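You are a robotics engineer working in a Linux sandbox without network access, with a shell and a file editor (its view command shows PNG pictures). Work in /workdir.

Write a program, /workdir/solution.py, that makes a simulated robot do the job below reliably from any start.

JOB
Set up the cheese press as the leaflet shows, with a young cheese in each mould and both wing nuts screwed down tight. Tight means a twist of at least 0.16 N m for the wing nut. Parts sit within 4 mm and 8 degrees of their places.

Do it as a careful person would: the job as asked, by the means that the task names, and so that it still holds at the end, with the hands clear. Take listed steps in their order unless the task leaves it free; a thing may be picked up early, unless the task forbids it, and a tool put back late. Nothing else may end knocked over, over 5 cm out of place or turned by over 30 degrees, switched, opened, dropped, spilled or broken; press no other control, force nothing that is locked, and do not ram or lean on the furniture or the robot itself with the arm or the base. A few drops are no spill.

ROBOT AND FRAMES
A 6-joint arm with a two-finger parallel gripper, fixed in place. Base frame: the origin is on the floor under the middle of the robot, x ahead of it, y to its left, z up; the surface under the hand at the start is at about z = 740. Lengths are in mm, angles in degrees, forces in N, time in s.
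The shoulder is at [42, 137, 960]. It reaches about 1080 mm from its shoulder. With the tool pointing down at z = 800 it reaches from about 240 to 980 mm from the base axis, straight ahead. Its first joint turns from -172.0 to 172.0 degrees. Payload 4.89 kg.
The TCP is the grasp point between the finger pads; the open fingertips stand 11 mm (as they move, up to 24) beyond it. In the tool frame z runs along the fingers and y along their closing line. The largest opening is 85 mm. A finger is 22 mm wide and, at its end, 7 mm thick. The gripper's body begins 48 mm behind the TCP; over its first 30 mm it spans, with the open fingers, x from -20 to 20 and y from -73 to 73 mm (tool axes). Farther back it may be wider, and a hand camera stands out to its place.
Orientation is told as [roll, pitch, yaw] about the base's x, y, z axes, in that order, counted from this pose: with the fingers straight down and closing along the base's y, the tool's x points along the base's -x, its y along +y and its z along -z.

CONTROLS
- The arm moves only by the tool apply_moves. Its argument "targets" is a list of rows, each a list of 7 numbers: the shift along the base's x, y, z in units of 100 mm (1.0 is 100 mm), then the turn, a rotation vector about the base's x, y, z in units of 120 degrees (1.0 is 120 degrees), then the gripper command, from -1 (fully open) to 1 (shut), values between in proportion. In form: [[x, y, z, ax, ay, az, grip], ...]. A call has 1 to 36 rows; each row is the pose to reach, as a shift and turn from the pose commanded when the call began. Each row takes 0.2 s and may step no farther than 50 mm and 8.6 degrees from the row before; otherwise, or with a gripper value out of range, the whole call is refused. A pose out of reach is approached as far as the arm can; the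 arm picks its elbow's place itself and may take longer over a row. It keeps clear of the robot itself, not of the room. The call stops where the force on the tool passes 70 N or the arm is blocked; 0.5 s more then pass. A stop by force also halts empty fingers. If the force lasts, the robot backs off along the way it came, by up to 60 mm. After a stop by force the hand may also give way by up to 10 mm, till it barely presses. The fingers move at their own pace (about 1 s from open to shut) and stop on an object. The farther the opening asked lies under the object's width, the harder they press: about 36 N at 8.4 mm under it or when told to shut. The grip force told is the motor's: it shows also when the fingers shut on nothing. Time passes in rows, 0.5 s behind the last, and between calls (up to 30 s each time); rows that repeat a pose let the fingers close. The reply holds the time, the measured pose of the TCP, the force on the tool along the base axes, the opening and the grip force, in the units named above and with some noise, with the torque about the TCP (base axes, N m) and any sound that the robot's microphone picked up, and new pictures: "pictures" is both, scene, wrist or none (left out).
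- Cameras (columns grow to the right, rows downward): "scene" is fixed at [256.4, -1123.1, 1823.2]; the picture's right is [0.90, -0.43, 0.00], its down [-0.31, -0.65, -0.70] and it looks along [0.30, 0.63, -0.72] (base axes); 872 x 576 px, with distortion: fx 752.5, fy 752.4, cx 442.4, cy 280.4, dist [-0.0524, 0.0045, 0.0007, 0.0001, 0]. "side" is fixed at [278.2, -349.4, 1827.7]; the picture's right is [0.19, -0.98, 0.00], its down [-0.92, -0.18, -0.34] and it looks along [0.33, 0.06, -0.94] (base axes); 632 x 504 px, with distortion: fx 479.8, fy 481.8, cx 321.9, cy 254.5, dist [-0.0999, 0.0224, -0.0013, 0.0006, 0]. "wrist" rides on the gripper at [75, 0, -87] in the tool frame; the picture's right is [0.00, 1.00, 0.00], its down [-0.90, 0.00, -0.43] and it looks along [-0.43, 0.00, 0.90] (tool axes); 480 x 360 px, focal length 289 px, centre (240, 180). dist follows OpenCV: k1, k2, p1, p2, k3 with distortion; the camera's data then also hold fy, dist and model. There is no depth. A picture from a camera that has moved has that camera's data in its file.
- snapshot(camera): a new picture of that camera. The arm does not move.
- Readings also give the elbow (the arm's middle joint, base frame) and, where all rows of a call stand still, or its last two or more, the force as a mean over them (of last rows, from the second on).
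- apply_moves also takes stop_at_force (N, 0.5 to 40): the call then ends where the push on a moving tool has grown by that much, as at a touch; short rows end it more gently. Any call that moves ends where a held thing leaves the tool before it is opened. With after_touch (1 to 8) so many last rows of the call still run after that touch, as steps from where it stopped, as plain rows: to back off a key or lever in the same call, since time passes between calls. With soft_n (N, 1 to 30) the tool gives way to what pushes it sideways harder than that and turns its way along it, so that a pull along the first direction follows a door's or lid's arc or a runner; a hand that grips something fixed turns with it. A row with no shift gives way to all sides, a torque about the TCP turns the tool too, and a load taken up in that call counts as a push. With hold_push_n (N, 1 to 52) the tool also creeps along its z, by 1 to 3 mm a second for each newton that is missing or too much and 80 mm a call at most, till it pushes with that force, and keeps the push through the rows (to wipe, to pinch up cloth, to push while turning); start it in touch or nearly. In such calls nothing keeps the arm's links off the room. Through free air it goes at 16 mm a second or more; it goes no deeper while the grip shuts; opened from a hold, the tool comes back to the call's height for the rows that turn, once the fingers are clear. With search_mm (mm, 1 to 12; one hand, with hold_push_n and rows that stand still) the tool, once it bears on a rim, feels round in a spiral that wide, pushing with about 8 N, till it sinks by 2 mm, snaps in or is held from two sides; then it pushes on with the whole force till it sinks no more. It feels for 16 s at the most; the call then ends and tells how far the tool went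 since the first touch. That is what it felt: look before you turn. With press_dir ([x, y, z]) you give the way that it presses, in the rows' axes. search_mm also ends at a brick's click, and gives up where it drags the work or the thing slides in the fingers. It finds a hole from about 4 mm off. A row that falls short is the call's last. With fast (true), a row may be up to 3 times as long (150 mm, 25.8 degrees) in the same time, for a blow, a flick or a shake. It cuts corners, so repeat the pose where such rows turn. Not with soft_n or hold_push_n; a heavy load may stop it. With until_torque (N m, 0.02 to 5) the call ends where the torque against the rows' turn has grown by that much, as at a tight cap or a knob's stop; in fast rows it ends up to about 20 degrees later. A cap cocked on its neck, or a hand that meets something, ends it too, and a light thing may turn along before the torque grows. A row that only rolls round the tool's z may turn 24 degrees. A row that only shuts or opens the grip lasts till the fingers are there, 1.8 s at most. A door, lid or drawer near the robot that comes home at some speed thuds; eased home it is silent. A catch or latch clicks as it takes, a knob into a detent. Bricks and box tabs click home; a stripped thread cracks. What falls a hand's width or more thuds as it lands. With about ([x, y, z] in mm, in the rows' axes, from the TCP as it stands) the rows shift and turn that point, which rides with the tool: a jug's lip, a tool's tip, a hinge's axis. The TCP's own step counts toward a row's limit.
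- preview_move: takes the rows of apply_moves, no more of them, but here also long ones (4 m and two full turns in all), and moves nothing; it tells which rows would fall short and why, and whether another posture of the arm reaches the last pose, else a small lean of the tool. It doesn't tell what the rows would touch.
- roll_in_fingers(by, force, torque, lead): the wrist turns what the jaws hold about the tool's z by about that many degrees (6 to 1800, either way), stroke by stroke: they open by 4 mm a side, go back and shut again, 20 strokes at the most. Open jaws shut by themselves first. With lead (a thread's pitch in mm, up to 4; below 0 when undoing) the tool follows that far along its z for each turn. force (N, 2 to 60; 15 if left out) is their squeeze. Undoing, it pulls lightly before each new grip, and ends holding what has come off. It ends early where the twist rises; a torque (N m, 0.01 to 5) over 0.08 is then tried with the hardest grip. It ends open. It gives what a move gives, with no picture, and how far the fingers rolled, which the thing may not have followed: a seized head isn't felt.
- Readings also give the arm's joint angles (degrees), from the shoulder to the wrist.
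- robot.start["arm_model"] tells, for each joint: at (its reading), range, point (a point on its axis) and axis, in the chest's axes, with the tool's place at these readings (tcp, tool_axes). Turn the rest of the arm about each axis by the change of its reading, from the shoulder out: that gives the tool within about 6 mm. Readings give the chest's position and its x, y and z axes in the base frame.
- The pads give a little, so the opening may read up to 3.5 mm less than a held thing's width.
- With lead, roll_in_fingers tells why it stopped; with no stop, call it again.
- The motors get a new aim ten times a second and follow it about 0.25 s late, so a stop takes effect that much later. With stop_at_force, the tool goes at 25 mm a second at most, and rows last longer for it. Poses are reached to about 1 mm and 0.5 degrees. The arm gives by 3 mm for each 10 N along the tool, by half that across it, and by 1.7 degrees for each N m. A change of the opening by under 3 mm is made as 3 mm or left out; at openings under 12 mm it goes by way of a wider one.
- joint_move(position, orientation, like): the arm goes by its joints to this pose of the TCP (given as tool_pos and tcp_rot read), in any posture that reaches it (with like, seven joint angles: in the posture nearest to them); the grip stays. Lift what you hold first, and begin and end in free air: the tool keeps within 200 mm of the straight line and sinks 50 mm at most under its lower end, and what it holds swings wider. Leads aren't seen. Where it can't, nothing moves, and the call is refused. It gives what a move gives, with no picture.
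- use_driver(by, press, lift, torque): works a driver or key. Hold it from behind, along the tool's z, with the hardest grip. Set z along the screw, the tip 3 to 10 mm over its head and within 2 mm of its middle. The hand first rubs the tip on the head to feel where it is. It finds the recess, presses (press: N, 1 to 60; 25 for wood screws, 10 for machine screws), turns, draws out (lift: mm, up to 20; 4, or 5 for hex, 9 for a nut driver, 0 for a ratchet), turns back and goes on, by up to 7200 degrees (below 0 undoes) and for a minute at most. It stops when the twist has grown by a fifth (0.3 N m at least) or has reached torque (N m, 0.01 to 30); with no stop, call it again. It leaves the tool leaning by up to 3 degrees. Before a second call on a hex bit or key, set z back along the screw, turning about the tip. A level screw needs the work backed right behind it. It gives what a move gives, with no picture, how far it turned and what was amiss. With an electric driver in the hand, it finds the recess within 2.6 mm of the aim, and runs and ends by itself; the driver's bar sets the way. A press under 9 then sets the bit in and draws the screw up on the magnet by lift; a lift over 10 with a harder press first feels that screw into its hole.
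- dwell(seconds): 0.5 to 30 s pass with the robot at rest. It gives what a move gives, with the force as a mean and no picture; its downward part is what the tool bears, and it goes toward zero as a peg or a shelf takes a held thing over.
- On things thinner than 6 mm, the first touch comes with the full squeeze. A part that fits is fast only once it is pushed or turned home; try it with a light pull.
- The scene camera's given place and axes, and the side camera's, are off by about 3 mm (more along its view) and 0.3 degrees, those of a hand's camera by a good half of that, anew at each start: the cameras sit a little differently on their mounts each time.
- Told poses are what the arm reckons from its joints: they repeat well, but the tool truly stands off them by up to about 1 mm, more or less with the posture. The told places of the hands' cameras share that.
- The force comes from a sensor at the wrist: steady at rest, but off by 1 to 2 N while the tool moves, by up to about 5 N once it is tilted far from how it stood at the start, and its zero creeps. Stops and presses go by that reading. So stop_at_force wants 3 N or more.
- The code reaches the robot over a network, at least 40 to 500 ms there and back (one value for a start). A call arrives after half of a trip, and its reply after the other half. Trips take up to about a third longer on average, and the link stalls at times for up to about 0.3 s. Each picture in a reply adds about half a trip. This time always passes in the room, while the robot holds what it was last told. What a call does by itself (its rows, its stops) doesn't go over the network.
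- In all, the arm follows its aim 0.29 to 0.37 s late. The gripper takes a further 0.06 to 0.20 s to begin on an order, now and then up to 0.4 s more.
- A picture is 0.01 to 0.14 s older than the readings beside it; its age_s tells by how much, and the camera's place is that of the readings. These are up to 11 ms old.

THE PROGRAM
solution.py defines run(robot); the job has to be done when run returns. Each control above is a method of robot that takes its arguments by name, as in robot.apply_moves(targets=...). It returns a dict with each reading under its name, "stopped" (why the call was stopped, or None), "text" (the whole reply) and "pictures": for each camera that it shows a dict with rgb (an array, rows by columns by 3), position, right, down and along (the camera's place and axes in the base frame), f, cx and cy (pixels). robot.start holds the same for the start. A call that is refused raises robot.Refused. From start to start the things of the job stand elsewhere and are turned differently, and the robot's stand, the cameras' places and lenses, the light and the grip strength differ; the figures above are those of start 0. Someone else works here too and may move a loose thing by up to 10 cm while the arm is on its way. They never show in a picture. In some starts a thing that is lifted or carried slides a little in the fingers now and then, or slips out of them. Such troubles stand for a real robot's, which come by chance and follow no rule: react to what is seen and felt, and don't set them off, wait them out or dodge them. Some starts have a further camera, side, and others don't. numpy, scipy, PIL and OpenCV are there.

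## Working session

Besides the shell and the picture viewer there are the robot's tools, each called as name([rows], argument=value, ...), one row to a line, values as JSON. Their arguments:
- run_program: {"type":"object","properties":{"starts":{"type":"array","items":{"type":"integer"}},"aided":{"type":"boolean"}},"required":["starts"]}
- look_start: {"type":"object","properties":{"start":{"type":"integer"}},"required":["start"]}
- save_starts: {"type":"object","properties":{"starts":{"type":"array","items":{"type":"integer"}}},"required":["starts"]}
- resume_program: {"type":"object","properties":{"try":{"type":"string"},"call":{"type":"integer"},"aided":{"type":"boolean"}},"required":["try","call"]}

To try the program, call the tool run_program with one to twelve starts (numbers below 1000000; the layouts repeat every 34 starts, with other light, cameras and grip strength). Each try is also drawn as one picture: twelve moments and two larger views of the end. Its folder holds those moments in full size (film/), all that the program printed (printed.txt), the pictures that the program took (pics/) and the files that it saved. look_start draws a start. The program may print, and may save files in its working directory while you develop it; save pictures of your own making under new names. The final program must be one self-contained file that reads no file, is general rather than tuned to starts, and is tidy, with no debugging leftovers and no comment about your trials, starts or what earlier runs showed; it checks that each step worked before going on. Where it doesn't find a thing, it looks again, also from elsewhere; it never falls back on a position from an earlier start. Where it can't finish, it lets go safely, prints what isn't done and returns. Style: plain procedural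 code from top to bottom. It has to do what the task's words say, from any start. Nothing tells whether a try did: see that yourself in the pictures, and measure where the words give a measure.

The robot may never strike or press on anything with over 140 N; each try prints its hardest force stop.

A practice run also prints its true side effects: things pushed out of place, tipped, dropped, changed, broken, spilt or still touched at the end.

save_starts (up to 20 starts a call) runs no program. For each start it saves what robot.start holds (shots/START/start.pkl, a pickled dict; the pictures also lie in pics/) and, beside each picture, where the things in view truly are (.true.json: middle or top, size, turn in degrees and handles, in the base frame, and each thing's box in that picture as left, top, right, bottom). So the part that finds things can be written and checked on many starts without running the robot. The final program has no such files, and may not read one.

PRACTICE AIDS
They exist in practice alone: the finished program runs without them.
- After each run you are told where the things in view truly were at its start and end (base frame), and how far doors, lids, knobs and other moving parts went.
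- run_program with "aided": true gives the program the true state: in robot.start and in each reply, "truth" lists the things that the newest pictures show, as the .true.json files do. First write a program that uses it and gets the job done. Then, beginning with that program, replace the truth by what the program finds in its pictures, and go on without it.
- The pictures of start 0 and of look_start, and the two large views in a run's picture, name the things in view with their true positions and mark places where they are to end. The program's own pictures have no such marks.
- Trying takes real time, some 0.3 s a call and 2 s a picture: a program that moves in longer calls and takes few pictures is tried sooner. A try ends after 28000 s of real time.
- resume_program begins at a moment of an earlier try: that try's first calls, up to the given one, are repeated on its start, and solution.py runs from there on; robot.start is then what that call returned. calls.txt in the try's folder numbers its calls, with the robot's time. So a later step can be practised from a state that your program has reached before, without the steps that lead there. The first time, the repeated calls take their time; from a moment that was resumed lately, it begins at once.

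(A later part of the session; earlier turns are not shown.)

```bash
cd /workdir; ls; wc -l src/*.py; cat dev/build.sh
```

```text
dev
pics
runs
shots
solution.py
src
start0
   83 src/a_head.py
  154 src/b_models.py
  254 src/c_vision.py
  130 src/d_arm.py
  115 src/e_grips.py
  118 src/f_moves.py
  109 src/g_stock.py
  126 src/h_handling.py
  175 src/i_press.py
   88 src/j_run.py
 1352 total
#!/bin/bash
cd /workdir; cat src/[a-y]_*.py > solution.py; [ "$1" = d ] && cat dev/debug.py >> solution.py; [ -n "$2" ] && cat "$2" >> solution.py; python3 -m pyflakes solution.py 2>/dev/null; python3 -c "import ast;ast.parse(open('solution.py').read())"; wc -l solution.py
```

```bash
cd /workdir; cat src/a_head.py src/b_models.py src/c_vision.py
```

```text
"""Sets up the cheese press: tray, moulds, cheeses, followers, bar, springs, wing nuts.

The hand camera finds the parts by colour and outline and fits their edges. Every move is
checked against what was seen, and every step is checked by force, grip width and picture.
Lengths are in mm, angles in degrees, forces in N and torques in N m.
"""
from itertools import product
from types import SimpleNamespace as Record

import cv2
import numpy as np
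from scipy import ndimage
from scipy.optimize import least_squares
from scipy.spatial import ConvexHull
from scipy.spatial.transform import Rotation

X, Y, Z = np.eye(3)
TOOL_DOWN = np.diag([-1.0, 1.0, -1.0])
OPEN = 85.0

world = Record()


# ---------------------------------------------------------------- small geometry

def turn(axis, degrees):
    return Rotation.from_rotvec(np.multiply(axis, degrees), degrees=True).as_matrix()


def rotvec(R):
    return Rotation.from_matrix(R).as_rotvec(degrees=True)


def length(v):
    return np.linalg.norm(v, axis=-1)


def unit(v):
    return v / np.maximum(length(v), 1e-9)[..., None]


def heading(v):
    return np.degrees(np.arctan2(v[1], v[0]))


def angle_between(a, b):
    return np.degrees(np.arccos(np.clip(unit(a) @ unit(b), -1, 1)))


def pose(p, R):
    return Record(p=np.array(p, float), R=R)


def shifted(a, shift):
    return pose(a.p + shift, a.R)


def compose(a, b):
    return pose(a.p + a.R @ b.p, a.R @ b.R)


def inverse(a):
    return pose(-a.R.T @ a.p, a.R.T)


def set_pose(thing, a):
    thing.p, thing.R = a.p.copy(), a.R


def hand_turn(yaw, tilt=0.0, lean=0.0):
    """The tool pointing down at this yaw; a positive tilt lowers the camera's side."""
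    return turn(Z, yaw) @ turn(X, lean) @ turn(Y, -tilt) @ TOOL_DOWN


def tilt_of(R):
    return angle_between(R[:, 2], Z)


def stood_up(R):
    """These axes after the shortest turn that makes their z upright."""
    return turn(unit(np.cross(R[:, 2], Z)), tilt_of(R)) @ R


# ---------------------------------------------------------------- shapes of the things
# A thing is a set of convex solids. Its origin is the middle of its underside, z is up.

def box(size, bottom=0.0, x=0.0, y=0.0):
    corners = np.array(list(product((-0.5, 0.5), (-0.5, 0.5), (0, 1))))
    return corners * size + [x, y, bottom]


def circle(radius, z, x=0.0):
    a = np.linspace(0, 2 * np.pi, int(np.clip(radius * 2, 24, 48)), endpoint=False)
    return np.c_[x + radius * np.cos(a), radius * np.sin(a), np.full(len(a), z)]


def lathe(profile, x=0.0):
    rim = circle(profile[0][0], 0) / profile[0][0]
    return np.vstack([rim * radius + [x, 0, z] for radius, z in profile])


def rounded(radius, bottom, top, fillet):
    """An upright cylinder with rounded edges."""
    arc = [(radius - fillet * (1 - np.sin(a)), fillet * (1 - np.cos(a))) for a in np.radians([0, 30, 60, 90])]
    return lathe([(r, bottom + z) for r, z in arc] + [(r, top - z) for r, z in arc])


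def prism(outline, thickness):
    return np.array([(x, side * thickness / 2, z) for x, z in outline for side in (-1, 1)])


def make_solid(corners):
    """Corners, face planes, and the face planes with bevels added for telling distances."""
    faces = np.unique(ConvexHull(corners).equations.round(5), axis=0)
    bevels = unit(np.array([d for d in product((-1.0, 0, 1), repeat=3) if any(d)]))
    hull = np.vstack([faces, np.c_[bevels, -(corners @ bevels.T).max(0)]])
    middle = (corners.min(0) + corners.max(0)) / 2
    return Record(corners=corners, faces=faces, hull=hull, middle=middle,
                  radius=length(corners - middle).max())


def edge_samples(corners, spacing):
    """Points along a solid's edges, each with its direction and its two faces' normals."""
    hull = ConvexHull(corners)
    normals, samples = hull.equations[:, :3], []
    for i, k in product(range(len(normals)), range(3)):
        j = hull.neighbors[i, k]
        if j > i and normals[i] @ normals[j] < 0.9999:
            a, b = corners[np.delete(hull.simplices[i], k)]
            count = max(1, round(length(b - a) / spacing))
            samples += [(a + (b - a) * (n + 0.5) / count, unit(b - a), normals[i], normals[j])
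                        for n in range(count)]
    return samples


UPRIGHT, ON_SIDE, ON_HEAD = turn(X, 0), turn(X, 90), turn(X, 180)


def make_shape(name, solids, spacing, colour, rests=(UPRIGHT,), yaws=(0,), rims=()):
    """colour: limits of its tone; rests: the ways it can lie, the usual one first; yaws: the
    turns in which to look for it upright; rims: (radius, z, x, facing) of its holes."""
    samples = [s for corners in solids for s in edge_samples(corners, spacing)]
    for radius, z, x, facing in rims:
        samples += [(p, unit(np.cross(Z, p - x * X)), facing * Z, 0 * Z)
                    for p in circle(radius, z, x)]
    corners = np.vstack(solids)
    low, high = corners.min(0), corners.max(0)
    return Record(name=name, solids=[make_solid(c) for c in solids], edges=np.array(samples),
                  corners=corners, size=high - low, middle=(low + high) / 2,
                  colour=np.array(colour), rests=rests, yaws=yaws, round=len(yaws) == 1)


ROD_X, ROD_TOP, SEAT_X = 116.0, 188.0, 45.0
WING = [(9.5, 3.5), (13.1, 3.6), (21.5, 14), (21.1, 21.8), (14.1, 22.7), (7.7, 13)]
SIDES = (-1, 1)
HALF_TURN = range(0, 180, 15)
WOOD = ((-1.0, 0.27), (-0.04, 0.055), (-0.028, 0.028))
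GREY = ((-0.9, 1.0), (-0.21, -0.02), (-0.06, 0.04))

SLATE = make_shape(
    "slate",
    [box((280, 124, 26))]
    + [box((24.7, 6.7, 6.5), 26, a * 62.6, b * 49.6) for a in SIDES for b in SIDES]
    + [box((6.7, 39.5, 6.5), 26, a * 97.7) for a in SIDES]
    + [lathe([(9, 26), (9, 29.4)], a * ROD_X) for a in SIDES]
    + [lathe([(4, 29.4), (4, 186), (3.1, ROD_TOP)], a * ROD_X) for a in SIDES],
    5, ((-1.4, 0.0), (-0.34, -0.13), (-0.08, 0.02)), yaws=HALF_TURN)
LEAFLET = make_shape(
    "leaflet", [prism([(-96.5, 0), (96.5, 0), (49.5, 265)], 420)],
    12, ((0.15, 1.0), (-0.2, 0.03), (-0.06, 0.04)), yaws=range(-45, 46, 15))
TRAY = make_shape(
    "tray",
    [box((180, 84, 4))]
    + [box((186, 3, 19.4), 0, 0, a * 43.5) for a in SIDES]
    + [box((3, 84, 19.4), 0, a * 91.5) for a in SIDES]
    + [lathe([(35, 4), (35, 10.4)], a * SEAT_X) for a in SIDES],
    5, GREY, yaws=HALF_TURN,
    rims=[(31, 4.2, a * SEAT_X, 1) for a in SIDES])
BAR = make_shape(
    "bar", [box((276, 36, 16))],
    6, ((-1.6, 0.3), (0.17, 0.6), (-0.03, 0.2)), yaws=HALF_TURN,
    rims=[(5.1, 8 + b * 8, a * ROD_X, b) for a in SIDES for b in SIDES])
MOULD = make_shape(
    "mould", [lathe([(30.2, 0), (30.2, 70)])],
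    4, GREY, (UPRIGHT, ON_SIDE, ON_HEAD), rims=[(28.3, 70, 0, 1)])
CHEESE = make_shape(
    "cheese", [rounded(25.9, 0, 40, 3.5)],
    4, ((-0.3, 1.0), (-0.12, 0.2), (-0.13, 0.04)), (UPRIGHT, ON_SIDE))
FOLLOWER = make_shape(
    "follower", [rounded(26, 0, 12, 1.2), rounded(14, 6, 56, 0.8)],
    4, ((-0.7, 0.8), (0.04, 0.3), (-0.08, 0.02)), (UPRIGHT, turn(X, 105.3), ON_HEAD))
SPRING = make_shape(
    "spring", [lathe([(10, 0), (10, 32)])],
    3, GREY, (UPRIGHT, ON_SIDE), rims=[(4.8, 32, 0, 1), (4.8, 0, 0, -1)])
NUT = make_shape(
    "wing nut",
    [lathe([(9.7, 0), (8, 12.2)])] + [prism(WING, 3.7) * [a, 1, 1] for a in SIDES],
    2, ((-1.4, 0.8), (0.17, 1.1), (-0.35, -0.06)),
    (ON_SIDE, ON_SIDE @ turn(Z, 22), ON_SIDE @ turn(Z, -22), turn(X, 123), UPRIGHT, ON_HEAD), HALF_TURN,
    [(4.2, 12.2, 0, 1), (4.2, 0, 0, -1)])
SHAPES = [SLATE, LEAFLET, TRAY, BAR, MOULD, FOLLOWER, CHEESE, SPRING, NUT]


def fingertip(width):
    """How far the fingertips stand beyond the TCP at this opening."""
    return np.interp(width, [0, 19, 36, 44, 55, 70.6, 85.3], [24.3, 24.6, 23.2, 22.2, 20.5, 16.6, 11.3])


def finger_corners(width):
    """The fingers and their links as convex solids in the tool frame, a little too large."""
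    y, z = width / 2, fingertip(width)
    finger = [(y - 1, z + 1), (y + 8, z + 1), (y + 12, z - 10), (y + 15, z - 45), (y - 1, z - 45)]
    link = [(y - 1, z - 42), (y + 31, z - 42), (y + 35, z - 52), (73, -80), (4, -80)]
    return [prism(outline, thickness)[:, [1, 0, 2]] * [1, side, 1]
            for outline, thickness in ((finger, 24), (link, 34)) for side in SIDES]


def make_part(shape, spot, R):
    """A thing at rest on the table with its middle over the spot."""
    p = np.array([spot[0], spot[1], 0.0]) - R @ shape.middle
    p[2] = world.table - (shape.corners @ R[2]).min()
    return Record(shape=shape, p=p, R=R, known=True, placed=False)


def middle(part):
    return part.p + part.R @ part.shape.middle


def upright(part):
    return part.R[2, 2] > 0.95


def others(part=None):
    """The things whose places are known, but for this one."""
    return [other for other in world.parts if other.known and other is not part]


# ---------------------------------------------------------------- seeing

def make_view(picture, tool, width):
    """A picture from the hand camera with the tool's pose, and masks of what the fingers
    (past_fingers) and the held thing (clear) leave in sight."""
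    rgb = np.asarray(picture["rgb"], np.float32)
    view = Record(rgb=rgb, tool=tool, f=picture["f"], tone=None,
                  centre=np.array([picture["cx"], picture["cy"]]) - 0.5)
    view.past_fingers = 1 - paint(view, [tool.p + c @ tool.R.T for c in finger_corners(width)])
    load = paint(view, solid_corners([world.held] if world.held else []))
    view.clear = view.past_fingers * (1 - cv2.dilate(load, np.ones((5, 5))))
    return view


def camera(view):
    return compose(view.tool, world.mount)


def project(view, points, eye=None):
    eye = eye or camera(view)
    local = (points - eye.p) @ eye.R
    return view.centre + view.f * local[..., :2] / np.maximum(local[..., 2:], 1.0)


def sample(image, uv, how=cv2.INTER_LINEAR):
    uv = np.clip(uv, -1e4, 1e4).astype(np.float32)
    return cv2.remap(image, uv[..., 0], uv[..., 1], how)


def fill(size, point_sets):
    """A mask of the convex hulls of some sets of pixel places."""
    mask = np.zeros(size, np.uint8)
    for points in point_sets:
        outline = cv2.convexHull(np.round(np.clip(points, -2e4, 2e4) * 8).astype(np.int32))
        cv2.fillConvexPoly(mask, outline, 1, shift=3)
    return mask.astype(np.float32)


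def paint(view, corner_sets):
    return fill(view.rgb.shape[:2], [project(view, corners) for corners in corner_sets])


def solid_corners(parts):
    return [part.p + solid.corners @ part.R.T for part in parts for solid in part.shape.solids]


def within(tones, limits):
    """1 where a tone lies within the limits, 0 where it does not, with soft borders."""
    low, high = np.transpose(limits)
    depth = np.minimum(tones - low, high - tones) / [0.15, 0.025, 0.015]
    return np.clip(depth.min(2) + 0.5, 0, 1).astype(np.float32)


def tone(view):
    """Brightness, yellowness and redness of each pixel, as logarithms relative to the table
    round about it. Sheen and shade count as table where no sharp edge sets them off."""
    if view.tone is None:
        red, green, blue = np.log(cv2.GaussianBlur(view.rgb, (0, 0), 0.8) + 12).transpose(2, 0, 1)
        raw = np.dstack([green, green - blue, red - green + 0.55 * (blue - green)])
        pixels = raw[view.clear > 0][::11]
        view.wood = np.median(pixels, axis=0) if world.wood is None else world.wood
        for spread in (0.08, 0.05, 0.03, 0.03):
            near = length((pixels - view.wood) / [10, 1, 1]) < spread
            if near.sum() > 300:
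                view.wood = np.median(pixels[near], axis=0)
        raw -= view.wood
        soft = cv2.GaussianBlur(raw * np.float32([1, 2, 2]), (0, 0), 1)
        slope = length(np.dstack(np.gradient(soft, axis=(0, 1))))
        steep = slope > np.clip(3.5 * np.median(slope[view.clear > 0]), 0.03, 0.06)
        patches, count = ndimage.label(~ndimage.binary_dilation(steep) & (view.clear > 0))
        woody = ndimage.mean(within(raw, WOOD), patches, np.arange(count + 1)) > 0.6
        weight = (woody[patches] & (patches > 0))[2::4, 2::4, None].astype(np.float32)
        total = cv2.GaussianBlur(np.dstack([raw[2::4, 2::4] * weight, weight]), (0, 0), 5)
        view.tone = raw - cv2.resize(total[..., :3] / (total[..., 3:] + 0.02), raw.shape[1::-1])
        view.tone[..., 1] += np.interp(view.tone[..., 0], [-0.7, -0.1, 0.15, 0.5], [-0.035, -0.012, 0.01, 0.08])
    return view.tone


def table_colour(views):
    for view in views:
        tone(view)
        view.tone = None
    return np.median([view.wood for view in views], axis=0)


def level_grid(centre, cells, cell):
    """Points of a square, level grid; rows run along x and columns along y."""
    steps = np.arange(-cells, cells + 1) * cell
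    return centre + steps[:, None, None] * X + steps[None, :, None] * Y


def hidden(points, eye, parts):
    """Which points lie behind some solid as seen from the eye."""
    blocked = np.zeros(len(points), bool)
    for part in parts:
        local, origin = (points - part.p) @ part.R, (eye - part.p) @ part.R
        rays = origin - local
        for solid in part.shape.solids:
            near = length(np.cross(solid.middle - local, unit(rays))) < solid.radius
            if near.any():
                height = local[near] @ solid.faces[:, :3].T + solid.faces[:, 3] + 0.3
                rate = rays[near] @ solid.faces[:, :3].T
                crossing = -height / np.where(abs(rate) < 1e-9, 1e-9, rate)
                enter = np.where(rate < 0, crossing, 0).max(1, initial=0)
                leave = np.where(rate >= 0, crossing, 1).min(1, initial=1)
                blocked[near] |= enter < leave
    return blocked


def visible_edges(part, view):
    """Edge points that should show: in the part's frame, as pixels, and their normals there."""
    eye = camera(view)
    points, along, face_a, face_b = part.shape.edges.transpose(1, 0, 2)
    rays = (eye.p - part.p) @ part.R - points
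    front_a, front_b = (rays * face_a).sum(1) > 0, (rays * face_b).sum(1) > 0
    sharp = (face_a * face_b).sum(1) < 0.7
    shown = (front_a != front_b) | (sharp & front_a)
    points, along = points[shown], along[shown]
    placed = part.p + points @ part.R.T
    uv = project(view, placed, eye)
    normals = unit(project(view, placed + 0.1 * along @ part.R.T, eye) - uv)[:, ::-1] * [1, -1]
    mask = view.past_fingers if part is world.held else view.clear
    keep = sample(mask, uv[:, None] + normals[:, None] * [[-2], [2]]).min(1) > 0.99
    keep[keep] = ~hidden(placed[keep], eye.p, others(part) + [part])
    return points[keep], uv[keep], normals[keep]


def nearest_edges(view, uv, normals, reach):
    """For each point, the offset along its normal to a strong edge near it, and if there is one."""
    steps = np.arange(-reach - 1, reach + 1.01, 0.5)
    line = uv[:, None] + steps[:, None] * normals[:, None]
    sideways = normals[:, None, ::-1] * [1, -1]
    profile = sum(sample(view.rgb, line + k * sideways, cv2.INTER_CUBIC) for k in (-1, 0, 1)) / 3
    slope = length(profile[:, 2:] - profile[:, :-2])
    before, peak, after = slope[:, :-2], slope[:, 1:-1], slope[:, 2:]
    score = peak * (peak >= before) * (peak >= after) * np.exp(-0.7 * (steps[2:-2] / reach) ** 2)
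    best = np.arange(len(uv)), score.argmax(1)
    bend = np.minimum(before[best] - 2 * peak[best] + after[best], -1e-6)
    offset = steps[2:-2][best[1]] + np.clip(0.25 * (before[best] - after[best]) / bend, -0.25, 0.25)
    return offset, score[best] > 12


def edge_matches(part, views, reach):
    matches = []
    for view in views:
        points, uv, normals = visible_edges(part, view)
        if len(points):
            offset, found = nearest_edges(view, uv, normals, reach)
            matches.append(Record(view=view, points=points, normals=normals, offset=offset,
                                  found=found, target=uv + normals * offset[:, None]))
    return matches


def support(part, views, unseen=0.0):
    """The share of the part's edges that the pictures bear out; unseen if they hardly show it."""
    hits = [m.found & (abs(m.offset) < np.clip(170 / length(middle(part) - camera(m.view).p), 1.1, 1.7))
            for m in edge_matches(part, views, 2)]
    return (sum(h.sum() for h in hits) + 10 * unseen) / (sum(map(len, hits)) + 10)


def fit(part, views, leeway, axes=np.eye(3), reaches=(5, 3, 2, 1.5), mount_leeway=(0,) * 6):
    """Moves the part onto its edges in the pictures and returns their support. leeway is the
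    doubt about its shift along and turn about the axes; mount_leeway that about the camera."""
    leeway = np.array([*leeway, *mount_leeway], float)
    free = leeway > 0
    first, pivot, mount = pose(part.p, part.R), middle(part), world.mount

    def apply(values):
        change = np.zeros(12)
        change[free] = values * leeway[free]
        spin = turn(axes @ change[3:6], 1)
        part.p, part.R = pivot + axes @ change[:3] + spin @ (first.p - pivot), spin @ first.R
        world.mount = compose(mount, pose(change[6:9], turn(change[9:], 1)))

    def misfit(values, matches, scale):
        apply(values)
        gaps = [((project(m.view, part.p + m.points @ part.R.T) - m.target) * m.normals).sum(1)[m.found]
                for m in matches]
        return np.concatenate([np.sign(g) * scale * np.sqrt(np.log1p((g / scale) ** 2)) for g in gaps] + [1.5 * values])

    values = np.zeros(free.sum())
    for reach in reaches:
        matches = edge_matches(part, views, reach)
        values = least_squares(misfit, values, args=(matches, reach / 3), xtol=1e-4, ftol=1e-4, max_nfev=12).x
        apply(values)
    return support(part, views)


def fit_on_table(part, views, doubt=4.0, reaches=(5, 3, 2, 1.5)):
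    spin = 0 if part.shape.round and abs(part.R[2, 2]) > 0.9 else 8
    return fit(part, views, (doubt, doubt, 0, 0, 0, spin), reaches=reaches)


def outline_match(shape, spot, rest, layers):
    """The rest pose near a spot whose outline best parts the shape's colour from the table."""
    cell = max(1.5, length(shape.size) / 70)
    inner, slack = int(0.62 * length(shape.size) / cell) + 6, int(6 + 0.2 * length(shape.size) / cell)
    grid = level_grid(spot, inner + slack, cell)
    warped = [(camera(view).p, cv2.split(sample(maps, project(view, grid)))) for view, maps in layers]
    warped.sort(key=lambda w: -w[1][2][2 * slack:-2 * slack, 2 * slack:-2 * slack].mean() / length(w[0] - spot))

    def rate(yaw):
        part = make_part(shape, spot, turn(Z, yaw) @ rest)
        sums = np.zeros((4, 2 * slack + 1, 2 * slack + 1))
        for eye, (own, wood, shown) in warped[:4]:
            flat = [eye + (c - eye) * (spot[2] - eye[2]) / (c[:, 2:] - eye[2]) for c in solid_corners([part])]
            inside = fill((2 * inner + 1,) * 2, [(f - spot)[:, 1::-1] / cell + inner for f in flat])
            around = cv2.dilate(inside, np.ones((9, 9))) - inside
            for total, image, mask in zip(sums, (own - wood, shown) * 2, (inside, inside, around, around)):
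                total += cv2.matchTemplate(image, mask, cv2.TM_CCORR) / max(mask.sum(), 1)
        score = (sums[0] / (sums[1] + 0.15) - sums[2] / (sums[3] + 0.15)) / 2
        part.p[:2] += (np.array(np.unravel_index(score.argmax(), score.shape)) - slack) * cell
        return Record(score=score.max(), part=part, yaw=yaw)

    yaws = np.arange(0, 360, 15) if abs(rest[2, 2]) < 0.9 else shape.yaws
    best = max(map(rate, yaws), key=lambda r: r.score)
    for step in (7, 3.5, 1.5) if len(yaws) > 1 else ():
        best = max([best, rate(best.yaw - step), rate(best.yaw + step)], key=lambda r: r.score)
    best.settled = abs(middle(best.part) - spot)[:2].max() < 0.5 * slack * cell
    return best


def detect(shape, views, centre, radius, rests, count=1):
    """Up to count things of this shape on the table, among what known things do not explain."""
    layers = []
    for view in views:
        unexplained = view.clear * (1 - cv2.dilate(paint(view, solid_corners(others())), np.ones((3, 3))))
        wood = within(tone(view), WOOD)
        maps = np.dstack([within(tone(view), shape.colour) * (1 - wood), wood, np.ones_like(wood)])
        layers.append((view, maps * unexplained[..., None]))
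    level = world.table + min(shape.size[2] / 2, 25)
    grid = level_grid(np.array([*centre[:2], level]), int(radius / 4), 4)
    total = sum(sample(maps, project(view, grid)) for view, maps in layers)
    own, wood = (total[..., k] / (total[..., 2] + 0.3) for k in (0, 1))
    blur = np.sqrt(shape.size[0] * shape.size[1]) / 14
    heat = (ndimage.gaussian_filter(own, blur) - ndimage.gaussian_filter(own, 3 * blur)) \
        * np.minimum(1, 2 * ndimage.gaussian_filter(wood, 3 * blur))
    peaks = np.argwhere((heat == ndimage.maximum_filter(heat, int(4 * blur) + 3)) & (heat > 0.03))
    rated = []
    for peak, rest in product(sorted(map(tuple, peaks), key=lambda peak: -heat[peak])[:count + 4], rests):
        match = outline_match(shape, grid[peak], rest, layers)
        for _ in range(2):
            if match.score > 0.2 and not match.settled:
                match = outline_match(shape, np.array([*middle(match.part)[:2], level]), rest, layers)
        if match.score > 0.43:
            match.edges = fit_on_table(match.part, views, 4 + blur / 2, (4 + blur // 2, 4, 3, 2, 1.5))
            rated.append(match)
    found = []
    for match in sorted(rated, key=lambda r: -r.score * r.edges ** 2):
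        if match.edges > 0.55 and all(length(middle(match.part) - middle(f)) > shape.size[1] for f in found):
            found.append(match.part)
    return found[:count]
```

```bash
cd /workdir; cat src/d_arm.py src/e_grips.py src/f_moves.py
```

```text
# ---------------------------------------------------------------- the arm and its room
# A stance is the TCP's place followed by three wrist angles in radians: the dip of the
# wrist's middle link and the last two joints. Straight lines between stances are paths.

UPPER_ARM, FOREARM, WRIST_ASIDE, WRIST_LINK, WRIST_TO_TCP = 425.0, 392.0, 134.0, 100.0, 242.0


def stance(tool):
    along = tool.R[:, 2]
    wrist = tool.p - WRIST_TO_TCP * along - world.shoulder
    swing = np.arctan2(wrist[1], wrist[0]) - np.arcsin(min(1, WRIST_ASIDE / length(wrist[:2])))
    out = np.array([np.cos(swing), np.sin(swing), 0])
    aside = np.cross(Z, out)
    link = unit(np.cross(along, aside))
    return np.array([*tool.p, np.arctan2(-link[2], link @ out), np.arccos(along @ aside),
                     np.arctan2(-tool.R[:, 0] @ np.cross(along, link), -tool.R[:, 0] @ link)])


def arm_at(stances):
    """For each stance: the tool's axes, the elbow's bend, if it is reached, and the arm as balls."""
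    p = stances[:, :3] - world.shoulder
    dip, sway, roll = stances[:, 3:].T[..., None]
    offset = (WRIST_ASIDE + WRIST_TO_TCP * np.cos(sway[:, 0])) / length(p[:, :2])
    swing = np.arctan2(p[:, 1], p[:, 0]) - np.arcsin(np.clip(offset, -1, 1))
    out = np.c_[np.cos(swing), np.sin(swing), 0 * swing]
    aside = np.cross(Z, out)
    link = np.cos(dip) * out - np.sin(dip) * Z
    along = np.cos(sway) * aside - np.sin(sway) * (np.cos(dip) * Z + np.sin(dip) * out)
    across = -np.cos(roll) * link - np.sin(roll) * np.cross(along, link)
    wrist = p - WRIST_TO_TCP * along
    end = wrist - WRIST_LINK * link - WRIST_ASIDE * aside
    cosine = (length(end) ** 2 - UPPER_ARM ** 2 - FOREARM ** 2) / (2 * UPPER_ARM * FOREARM)
    bend = np.arccos(np.clip(cosine, -1, 1))
    lean = np.arctan2((end * out).sum(1), end[:, 2]) \
        - np.arctan2(FOREARM * np.sin(bend), UPPER_ARM + FOREARM * np.cos(bend))
    elbow = UPPER_ARM * (np.sin(lean)[:, None] * out + np.cos(lean)[:, None] * Z)
    balls = ([(elbow + k * aside, 65) for k in (25, 85, 145)]
             + [(elbow + k * (end - elbow), 57) for k in np.linspace(0.14, 1.04, 16)]
             + [(end + k * aside, 41) for k in np.linspace(34, WRIST_ASIDE, 6)]
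             + [(wrist - k * link, 41) for k in np.linspace(0, 130, 7)]
             + [(wrist + k * along, 41) for k in np.linspace(15, 115, 6)])
    bend = np.degrees(bend)
    reached = (bend > 6) & (bend < 150) & (abs(roll[:, 0]) < np.radians(173)) & (abs(sway[:, 0] - np.pi / 2) < 1.1)
    return Record(R=np.stack([across, np.cross(along, across), along], axis=2), bend=bend, reached=reached,
                  balls=np.stack([b[0] for b in balls], axis=1) + world.shoulder, radii=[b[1] for b in balls])


def hand_balls(width):
    """The gripper and its camera as rows of x, y, z and radius in the tool frame."""
    y, z = width / 2, fingertip(width)
    finger = ([(x, y + 4, z - k, 4.5) for x in (-7, 0, 7) for k in (4, 12, 22, 32)]
              + [(x, y + 6.5, z - k, 5.5) for x in (-4, 4) for k in (13, 22, 31, 40)]
              + [(x, y + k, z - 53, 10) for x in (-5, 5) for k in (10, 24)]
              + [(0, y / 2 + 36, -58, 17), (0, 50, -80, 20), (0, 22, -66, 21)])
    body = ([(0, 0, -98, 42), (0, 0, -115, 41), (80, 0, -98, 23), (50, 0, -115, 18)]
            + [(-34, y, z, 22) for y in (-8, 8) for z in (-88, -108)])
    return np.vstack([body, finger, np.multiply(finger, [1, -1, 1, 1])])


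def load_balls(part, grasp):
    steps = [np.linspace(-size / 2 + 3, size / 2 - 3, int(size / 12) + 2) for size in part.shape.size]
    points = grasp.p + (part.shape.middle + np.array(list(product(*steps)))) @ grasp.R.T
    if part.shape.round:
        points = points[length(((points - grasp.p) @ grasp.R)[:, :2]) < part.shape.size[0] / 2]
    return np.c_[points, np.full(len(points), 5)]


def distance_to(parts, points, limit):
    """How far each point is from the nearest of the parts, up to a limit."""
    distances = np.full(points.shape[:-1], float(limit))
    for part in parts:
        local = (points - part.p) @ part.R
        close = (abs(local - part.shape.middle) - part.shape.size / 2).max(-1) < limit
        for solid in part.shape.solids if close.any() else ():
            outside = (local[close] @ solid.hull[:, :3].T + solid.hull[:, 3]).max(1)
            distances[close] = np.minimum(distances[close], outside)
    return distances


def clearance(stances, balls, parts):
    """For each stance, the gap (up to 30) between robot and room; -99 if it is out of reach."""
    arm = arm_at(stances)
    hand = stances[:, None, :3] + balls[:, :3] @ arm.R.transpose(0, 2, 1)
    centres = np.concatenate([arm.balls, hand], axis=1)
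    radii = np.r_[arm.radii, balls[:, 3]]
    above_table = centres[..., 2] - world.table + np.where(radii < 8, 15, 0)
    room = np.minimum(above_table, world.wall - centres[..., 0])
    gaps = np.minimum(room, distance_to(parts, centres, 90)) - radii
    return np.where(arm.reached, np.minimum(gaps.min(1), 30), -99)


def raised(start, height):
    """The stance lifted to a height, and drawn in as far as the arm's reach asks."""
    if start[2] >= height:
        return start
    inward = unit((world.shoulder - start[:3]) * [1, 1, 0])
    tries = np.array([[*(start[:2] + k * inward[:2]), height, *start[3:]] for k in range(0, 400, 4)])
    return tries[np.argmax(arm_at(tries).bend > min(22, arm_at(start[None]).bend[0]))]


def leg(a, b):
    """Stances from a to b, one for each row, gathering and losing speed gently."""
    fine = a + np.linspace(0, 1, 9)[:, None] * (b - a)
    R = arm_at(fine).R
    rows = 8 * max(length(b[:3] - a[:3]) / 8 / 46, length(rotvec(R[1:] @ R[:-1].transpose(0, 2, 1))).max() / 8)
    count = int(np.ceil(rows)) + 2 if rows > 1 else 2
    speeds = np.minimum(1, np.minimum(np.arange(1, count + 1), np.arange(count, 0, -1)) / 3)
    return a + (np.cumsum(speeds) / speeds.sum())[:, None] * (b - a)


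def plan_path(start, goal, balls, parts):
    """The corners of a low way up, across and down that keeps well clear, or None."""
    a, b = stance(start), stance(goal)
    lowest = 0 if length(goal.p - start.p) < 90 else 150
    best, least = None, np.inf
    for height in world.table + np.array([lowest, 180, 210, 240, 270, 300, 340, 390, 440]):
        corners = [a, raised(a, height), raised(b, height), b]
        path = np.vstack([np.linspace(c, d, 2 + int(length((d - c) * [1, 1, 1, 240, 240, 140]) / 10))
                          for c, d in zip(corners, corners[1:])])
        gaps = clearance(path, balls, parts)
        gone = np.r_[0, np.cumsum(length(np.diff(path[:, :3], axis=0)))]
        wanted = np.minimum(np.minimum(gaps[0] + 0.15 * gone, gaps[-1] + 0.15 * (gone[-1] - gone)), 20)
        lack = (wanted - gaps).max()
        if gaps[-1] > 0 and gaps.min() > min(gaps[0], gaps[-1], 10) - 2.5 and lack < least - 2:
            best, least = corners, lack
        if least < 2:
            break
    return best


# ---------------------------------------------------------------- choosing grips and places
# For each shape: how deep between the fingers it is held, how much wider they open, how far
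# they are told to shut, and its holds as (point, closing direction, width, cost).

GRIPS = {
    "tray": (6.5, 17, 0, [((0, side * 44.3, 13), Y, 3, 0) for side in SIDES]),
    "mould": (13, 14, 55, [((0, 0, 58 + up), None, 60.4, up) for up in (0, 4)]),
    "cheese": (8.5, 14, 48.8, [((0, 0, 32.5), None, 51, 0)]),
    "follower": (10, 16, 0, [((0, 0, 46 + up), None, 28, up) for up in (0, 4)]),
    "bar": (6, 9, 0, [((x, 0, 9), Y, 36, abs(x) / 3) for x in range(-120, 121, 40)]),
    "spring": (9, 14, 14, [((0, 0, 23 + up), None, 20, up) for up in (0, 4)]),
    "wing nut": (9.5, 12, 0, [((0, 0, 17.7), X, 44, 0), ((0, 0, 9), Z, 19, 25)]),
}
HOVER = 65.0


LEAN_SHARE = 0.5
def grips(part, tilts, leans=(0,), yaw_step=10):
    """The ways to take the part with the tool at these tilts and the fingers about level."""
    depth, extra, shut, holds = GRIPS[part.shape.name]
    for point, direction, width, cost in holds:
        if direction is not None:
            closing = part.R @ direction
            slope = LEAN_SHARE * (90 - angle_between(closing, Z))
            sides = [(heading(closing) - 90 * side, slope * side) for side in SIDES if abs(closing[2]) < 0.6]
        elif abs(part.R[2, 2]) < 0.9:
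            sides = [(heading(part.R[:, 2]) + yaw, 0) for yaw in (0, 180)]
        else:
            sides = [(heading(part.p - world.shoulder) + yaw, 0) for yaw in range(0, 360, yaw_step)]
        spot = part.p + part.R @ point
        for (yaw, slope), tilt, lean in product(sides, tilts, leans):
            R, sine = hand_turn(yaw, tilt, slope + lean), np.sin(np.radians(tilt))
            beyond = fingertip(width) - (depth if abs(tilt) < 40 else min(depth, 7))
            p = spot - R @ [6 * sine * (spot[2] < world.table + 20), 0, beyond]
            lowest = p[2] + R[2, 2] * fingertip(width) - 11 * abs(sine) - abs(R[2, 1]) * (width / 2 + 7)
            p[2] += max(0, world.table + 0.5 - lowest)
            yield Record(tool=pose(p, R), point=np.array(point), width=width, opening=width + extra, shut=shut,
                         cost=cost + 0.4 * abs(tilt) + 3 * abs(lean), tilt=tilt, release=part.R)


def pose_costs(tools, balls, parts):
    """What speaks against coming straight down to each pose; infinite where it cannot be done."""
    stances = np.array([stance(tool) for tool in tools])
    gaps, bends = np.full(len(tools), 30.0), np.full(len(tools), 180.0)
    for height in (0, HOVER, HOVER / 2):
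        lifted = stances + [0, 0, height, 0, 0, 0]
        arm = arm_at(lifted)
        gaps[~arm.reached], bends = 0, np.minimum(bends, arm.bend)
        hopeful = gaps > 0.5
        gaps[hopeful] = np.minimum(gaps[hopeful], clearance(lifted[hopeful], balls, parts))
    costs = 150 / (abs(gaps) + 2) + 0.6 * np.maximum(0, 35 - bends) + 2 * abs(stances[:, 5] - stance(world.aim)[5])
    return np.where(gaps > 0.5, costs, np.inf)


def best_grip(part, options, limit=np.inf):
    options = list(options)
    costs = np.array([grip.cost for grip in options], float)
    for opening in {grip.opening for grip in options}:
        group = [k for k, grip in enumerate(options) if grip.opening == opening]
        costs[group] += pose_costs([options[k].tool for k in group], hand_balls(opening), others(part))
    return options[costs.argmin()] if (costs < limit).any() else None


def plain_grip(part):
    """The grip from straight above with which an upright part goes onto the press."""
    return best_grip(part, (g for g in grips(part, [0]) if g.cost == 0 and upright(part)), 55)


def righting_grip(part):
    """A grip from which the wrist can stand the part up, or so nearly that it settles on its
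    base. A part on its head is laid on its side first."""
    options = []
    for grip, target, side in product(grips(part, (-60, -45, -30, 5, 15, 30, 35)), (0, 12, 24, 90), SIDES):
        swing = turn(unit(grip.tool.R[:, 1] * [1, 1, 0]), side * (tilt_of(part.R) - target))
        after = swing @ grip.tool.R
        if (abs(tilt_of(swing @ part.R) - target) < 3 and tilt_of(part.R) > target + 20
                and -62 < np.degrees(np.arctan2(-after[2, 0], -after[2, 2])) < 37):
            options.append(Record(**{**vars(grip), "release": swing @ part.R, "cost": grip.cost + 0.6 * target}))
    return best_grip(part, options, 35 + min((grip.cost for grip in options), default=0))


def settled(place):
    """How a part comes to rest that is let go in this pose."""
    return make_part(place.shape, middle(place), stood_up(place.R) if tilt_of(place.R) < 30 else place.R)


def next_grip(part):
    return plain_grip(part) if upright(part) else righting_grip(part)


def fetching_grip(part):
    """Any grip that reaches the part, be it far away or hemmed in."""
    if part.shape.round and upright(part):
        return best_grip(part, grips(part, [*range(-70, -40, 2), *range(-40, 37, 5)], yaw_step=2))
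    return best_grip(part, grips(part, range(-64, 37, 4), leans=(0, -5, 5, -10, 10)))


def free_place(part, R):
    """Where to set the held part down, turned like R but for its yaw, so that it is easy to
    take again: a pose on the stretch of table over which the parts were found."""
    spots = level_grid(world.slate.p + 20 * Z, 20, 25).reshape(-1, 3)
    spots = spots[(spots[:, :2] @ world.area[:, :2].T + world.area[:, 2]).max(1) < -15]
    room = distance_to(others(part), spots, 110)
    far = np.maximum(0, abs(length((spots - world.shoulder)[:, :2]) - 570) - 130)
    ranking = 0.06 * length(spots - part.p) + 0.3 * far - room
    balls = np.vstack([hand_balls(world.grip.opening), load_balls(part, world.grasp) + [0, 0, 0, 2.5]])
    for limit, spot in product((22, 45), spots[np.argsort(ranking)[:60]]):
        places = [make_part(part.shape, spot, turn(Z, yaw) @ R) for yaw in range(0, 360, 15)]
        costs = pose_costs([compose(place, inverse(world.grasp)) for place in places], balls, others(part))
        for k in np.argsort(costs)[:4]:
            if costs[k] < limit and next_grip(settled(places[k])):
                return places[k]
    raise RuntimeError(f"no free place for the {part.shape.name}")


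# ---------------------------------------------------------------- moving and looking
# world.aim is the pose last commanded, world.tool the pose last measured.

def note(reading):
    """Keeps what the robot tells. What it holds rides along."""
    world.reading, world.width = reading, reading["opening"]
    R = Rotation.from_euler("xyz", reading["tcp_rot"], degrees=True).as_matrix()
    world.tool = pose(reading["tool_pos"], R @ TOOL_DOWN)
    if world.held:
        set_pose(world.held, compose(world.tool, world.grasp))


def send(steps, **options):
    """One call, its rows given as (shift, turn) from the aim. True if it ran to its end."""
    grip = 1 - 2 * min(world.opening, OPEN) / OPEN
    note(world.robot.apply_moves(
        targets=[[*map(float, (*shift / 100, *spin / 120, grip))] for shift, spin in steps], **options))
    shift, spin = steps[-1]
    world.aim = pose(world.aim.p + shift, turn(spin, 1) @ world.aim.R)
    if world.reading["stopped"] or "hold_push_n" in options:
        world.aim = world.tool
    return not world.reading["stopped"]


def follow(poses, **options):
    """Runs the tool through the poses, a row for each. True if nothing stopped it."""
    while poses:
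        steps = [(a.p - world.aim.p, rotvec(a.R @ world.aim.R.T)) for a in poses[:36]]
        count = next((k for k, (_, spin) in enumerate(steps) if length(spin) > 168), len(steps))
        if not send(steps[:count], **options):
            return False
        poses = poses[count:]
    return True


def set_grip(opening):
    world.opening = opening
    send([(0 * Z, 0 * Z)] * 2)


def holds():
    return world.reading["finger_force"] > 1.5 and -min(4, world.grip.width / 2) < world.width - world.grip.width < 4


def check_load():
    if world.held and not holds():
        lost, world.held = world.held, None
        lost.known, world.focus = False, middle(lost)
        raise RuntimeError(f"the {lost.shape.name} has left the fingers")


def go_by(corners):
    stances = np.vstack([np.vstack([leg(a, b), b]) for a, b in zip(corners, corners[1:]) if a is not b])
    arrived = follow([pose(s[:3], R) for s, R in zip(stances, arm_at(stances).R)])
    check_load()
    if not arrived:
        raise RuntimeError(f"the arm was held up ({world.reading['stopped']})")


def rise(height=HOVER):
    """Straight up, as far as the arm reaches."""
    tries = stance(world.aim) + np.linspace(height, 0, 12)[:, None] * [0, 0, 1, 0, 0, 0]
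    go_by([tries[-1], tries[arm_at(tries).reached.argmax()]])


def find_way(goal):
    balls = hand_balls(max(world.width, world.opening))
    if world.held:
        balls = np.vstack([balls, load_balls(world.held, world.grasp)])
    return plan_path(world.aim, goal, balls, others(world.held))


def travel(goal):
    corners = find_way(goal)
    if corners is None:
        raise RuntimeError("no free way for the arm")
    go_by(corners)
    drift = rotvec(world.tool.R @ world.aim.R.T)
    world.aim = pose(world.aim.p + 0.3 * (world.tool.p - world.aim.p), turn(drift, 0.3) @ world.aim.R)


def lower(point, marks, force=4):
    """Straight down to the point, slowly near the marked heights, till the first touch.
    Returns how far above the point it ended."""
    heights = [world.aim.p[2]] * 2
    while heights[-1] > point[2]:
        near = any(abs(heights[-1] - mark - 2) < 6 for mark in marks)
        heights.append(max(point[2], heights[-1] - (1.4 if near else 4.8)))
    follow([pose([*point[:2], z], world.aim.R) for z in heights], stop_at_force=force)
    check_load()
    return world.tool.p[2] - point[2]


def look():
    return make_view(world.robot.snapshot(camera="wrist")["pictures"]["wrist"], world.tool, world.width)


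def look_from(point, yaws, distance):
    """Pictures of the point from about these sides, as far as the arm can get there."""
    views = []
    for yaw in yaws:
        for swivel, tilt, farther in product((0, -25, 25), (0, 15, 30), (0, 50, 110)):
            R = hand_turn(yaw + swivel, tilt)
            sight = turn(Y, 5) @ world.mount.R[:, 2]
            tool = pose(point - R @ (world.mount.p + (distance + farther) * sight), R)
            if np.isfinite(pose_costs([tool], hand_balls(OPEN), others(world.held))[0]) and find_way(tool):
                travel(tool)
                views.append(look())
                break
    return views


def look_around(point, spread, distance):
    """Pictures of the point from the robot's side and from left and right, the nearest first."""
    swivels = np.array([-spread, 0, spread]) * (1 if stance(world.aim)[5] > 0 else -1)
    return look_from(point, heading(point - world.shoulder) + swivels, distance)
```

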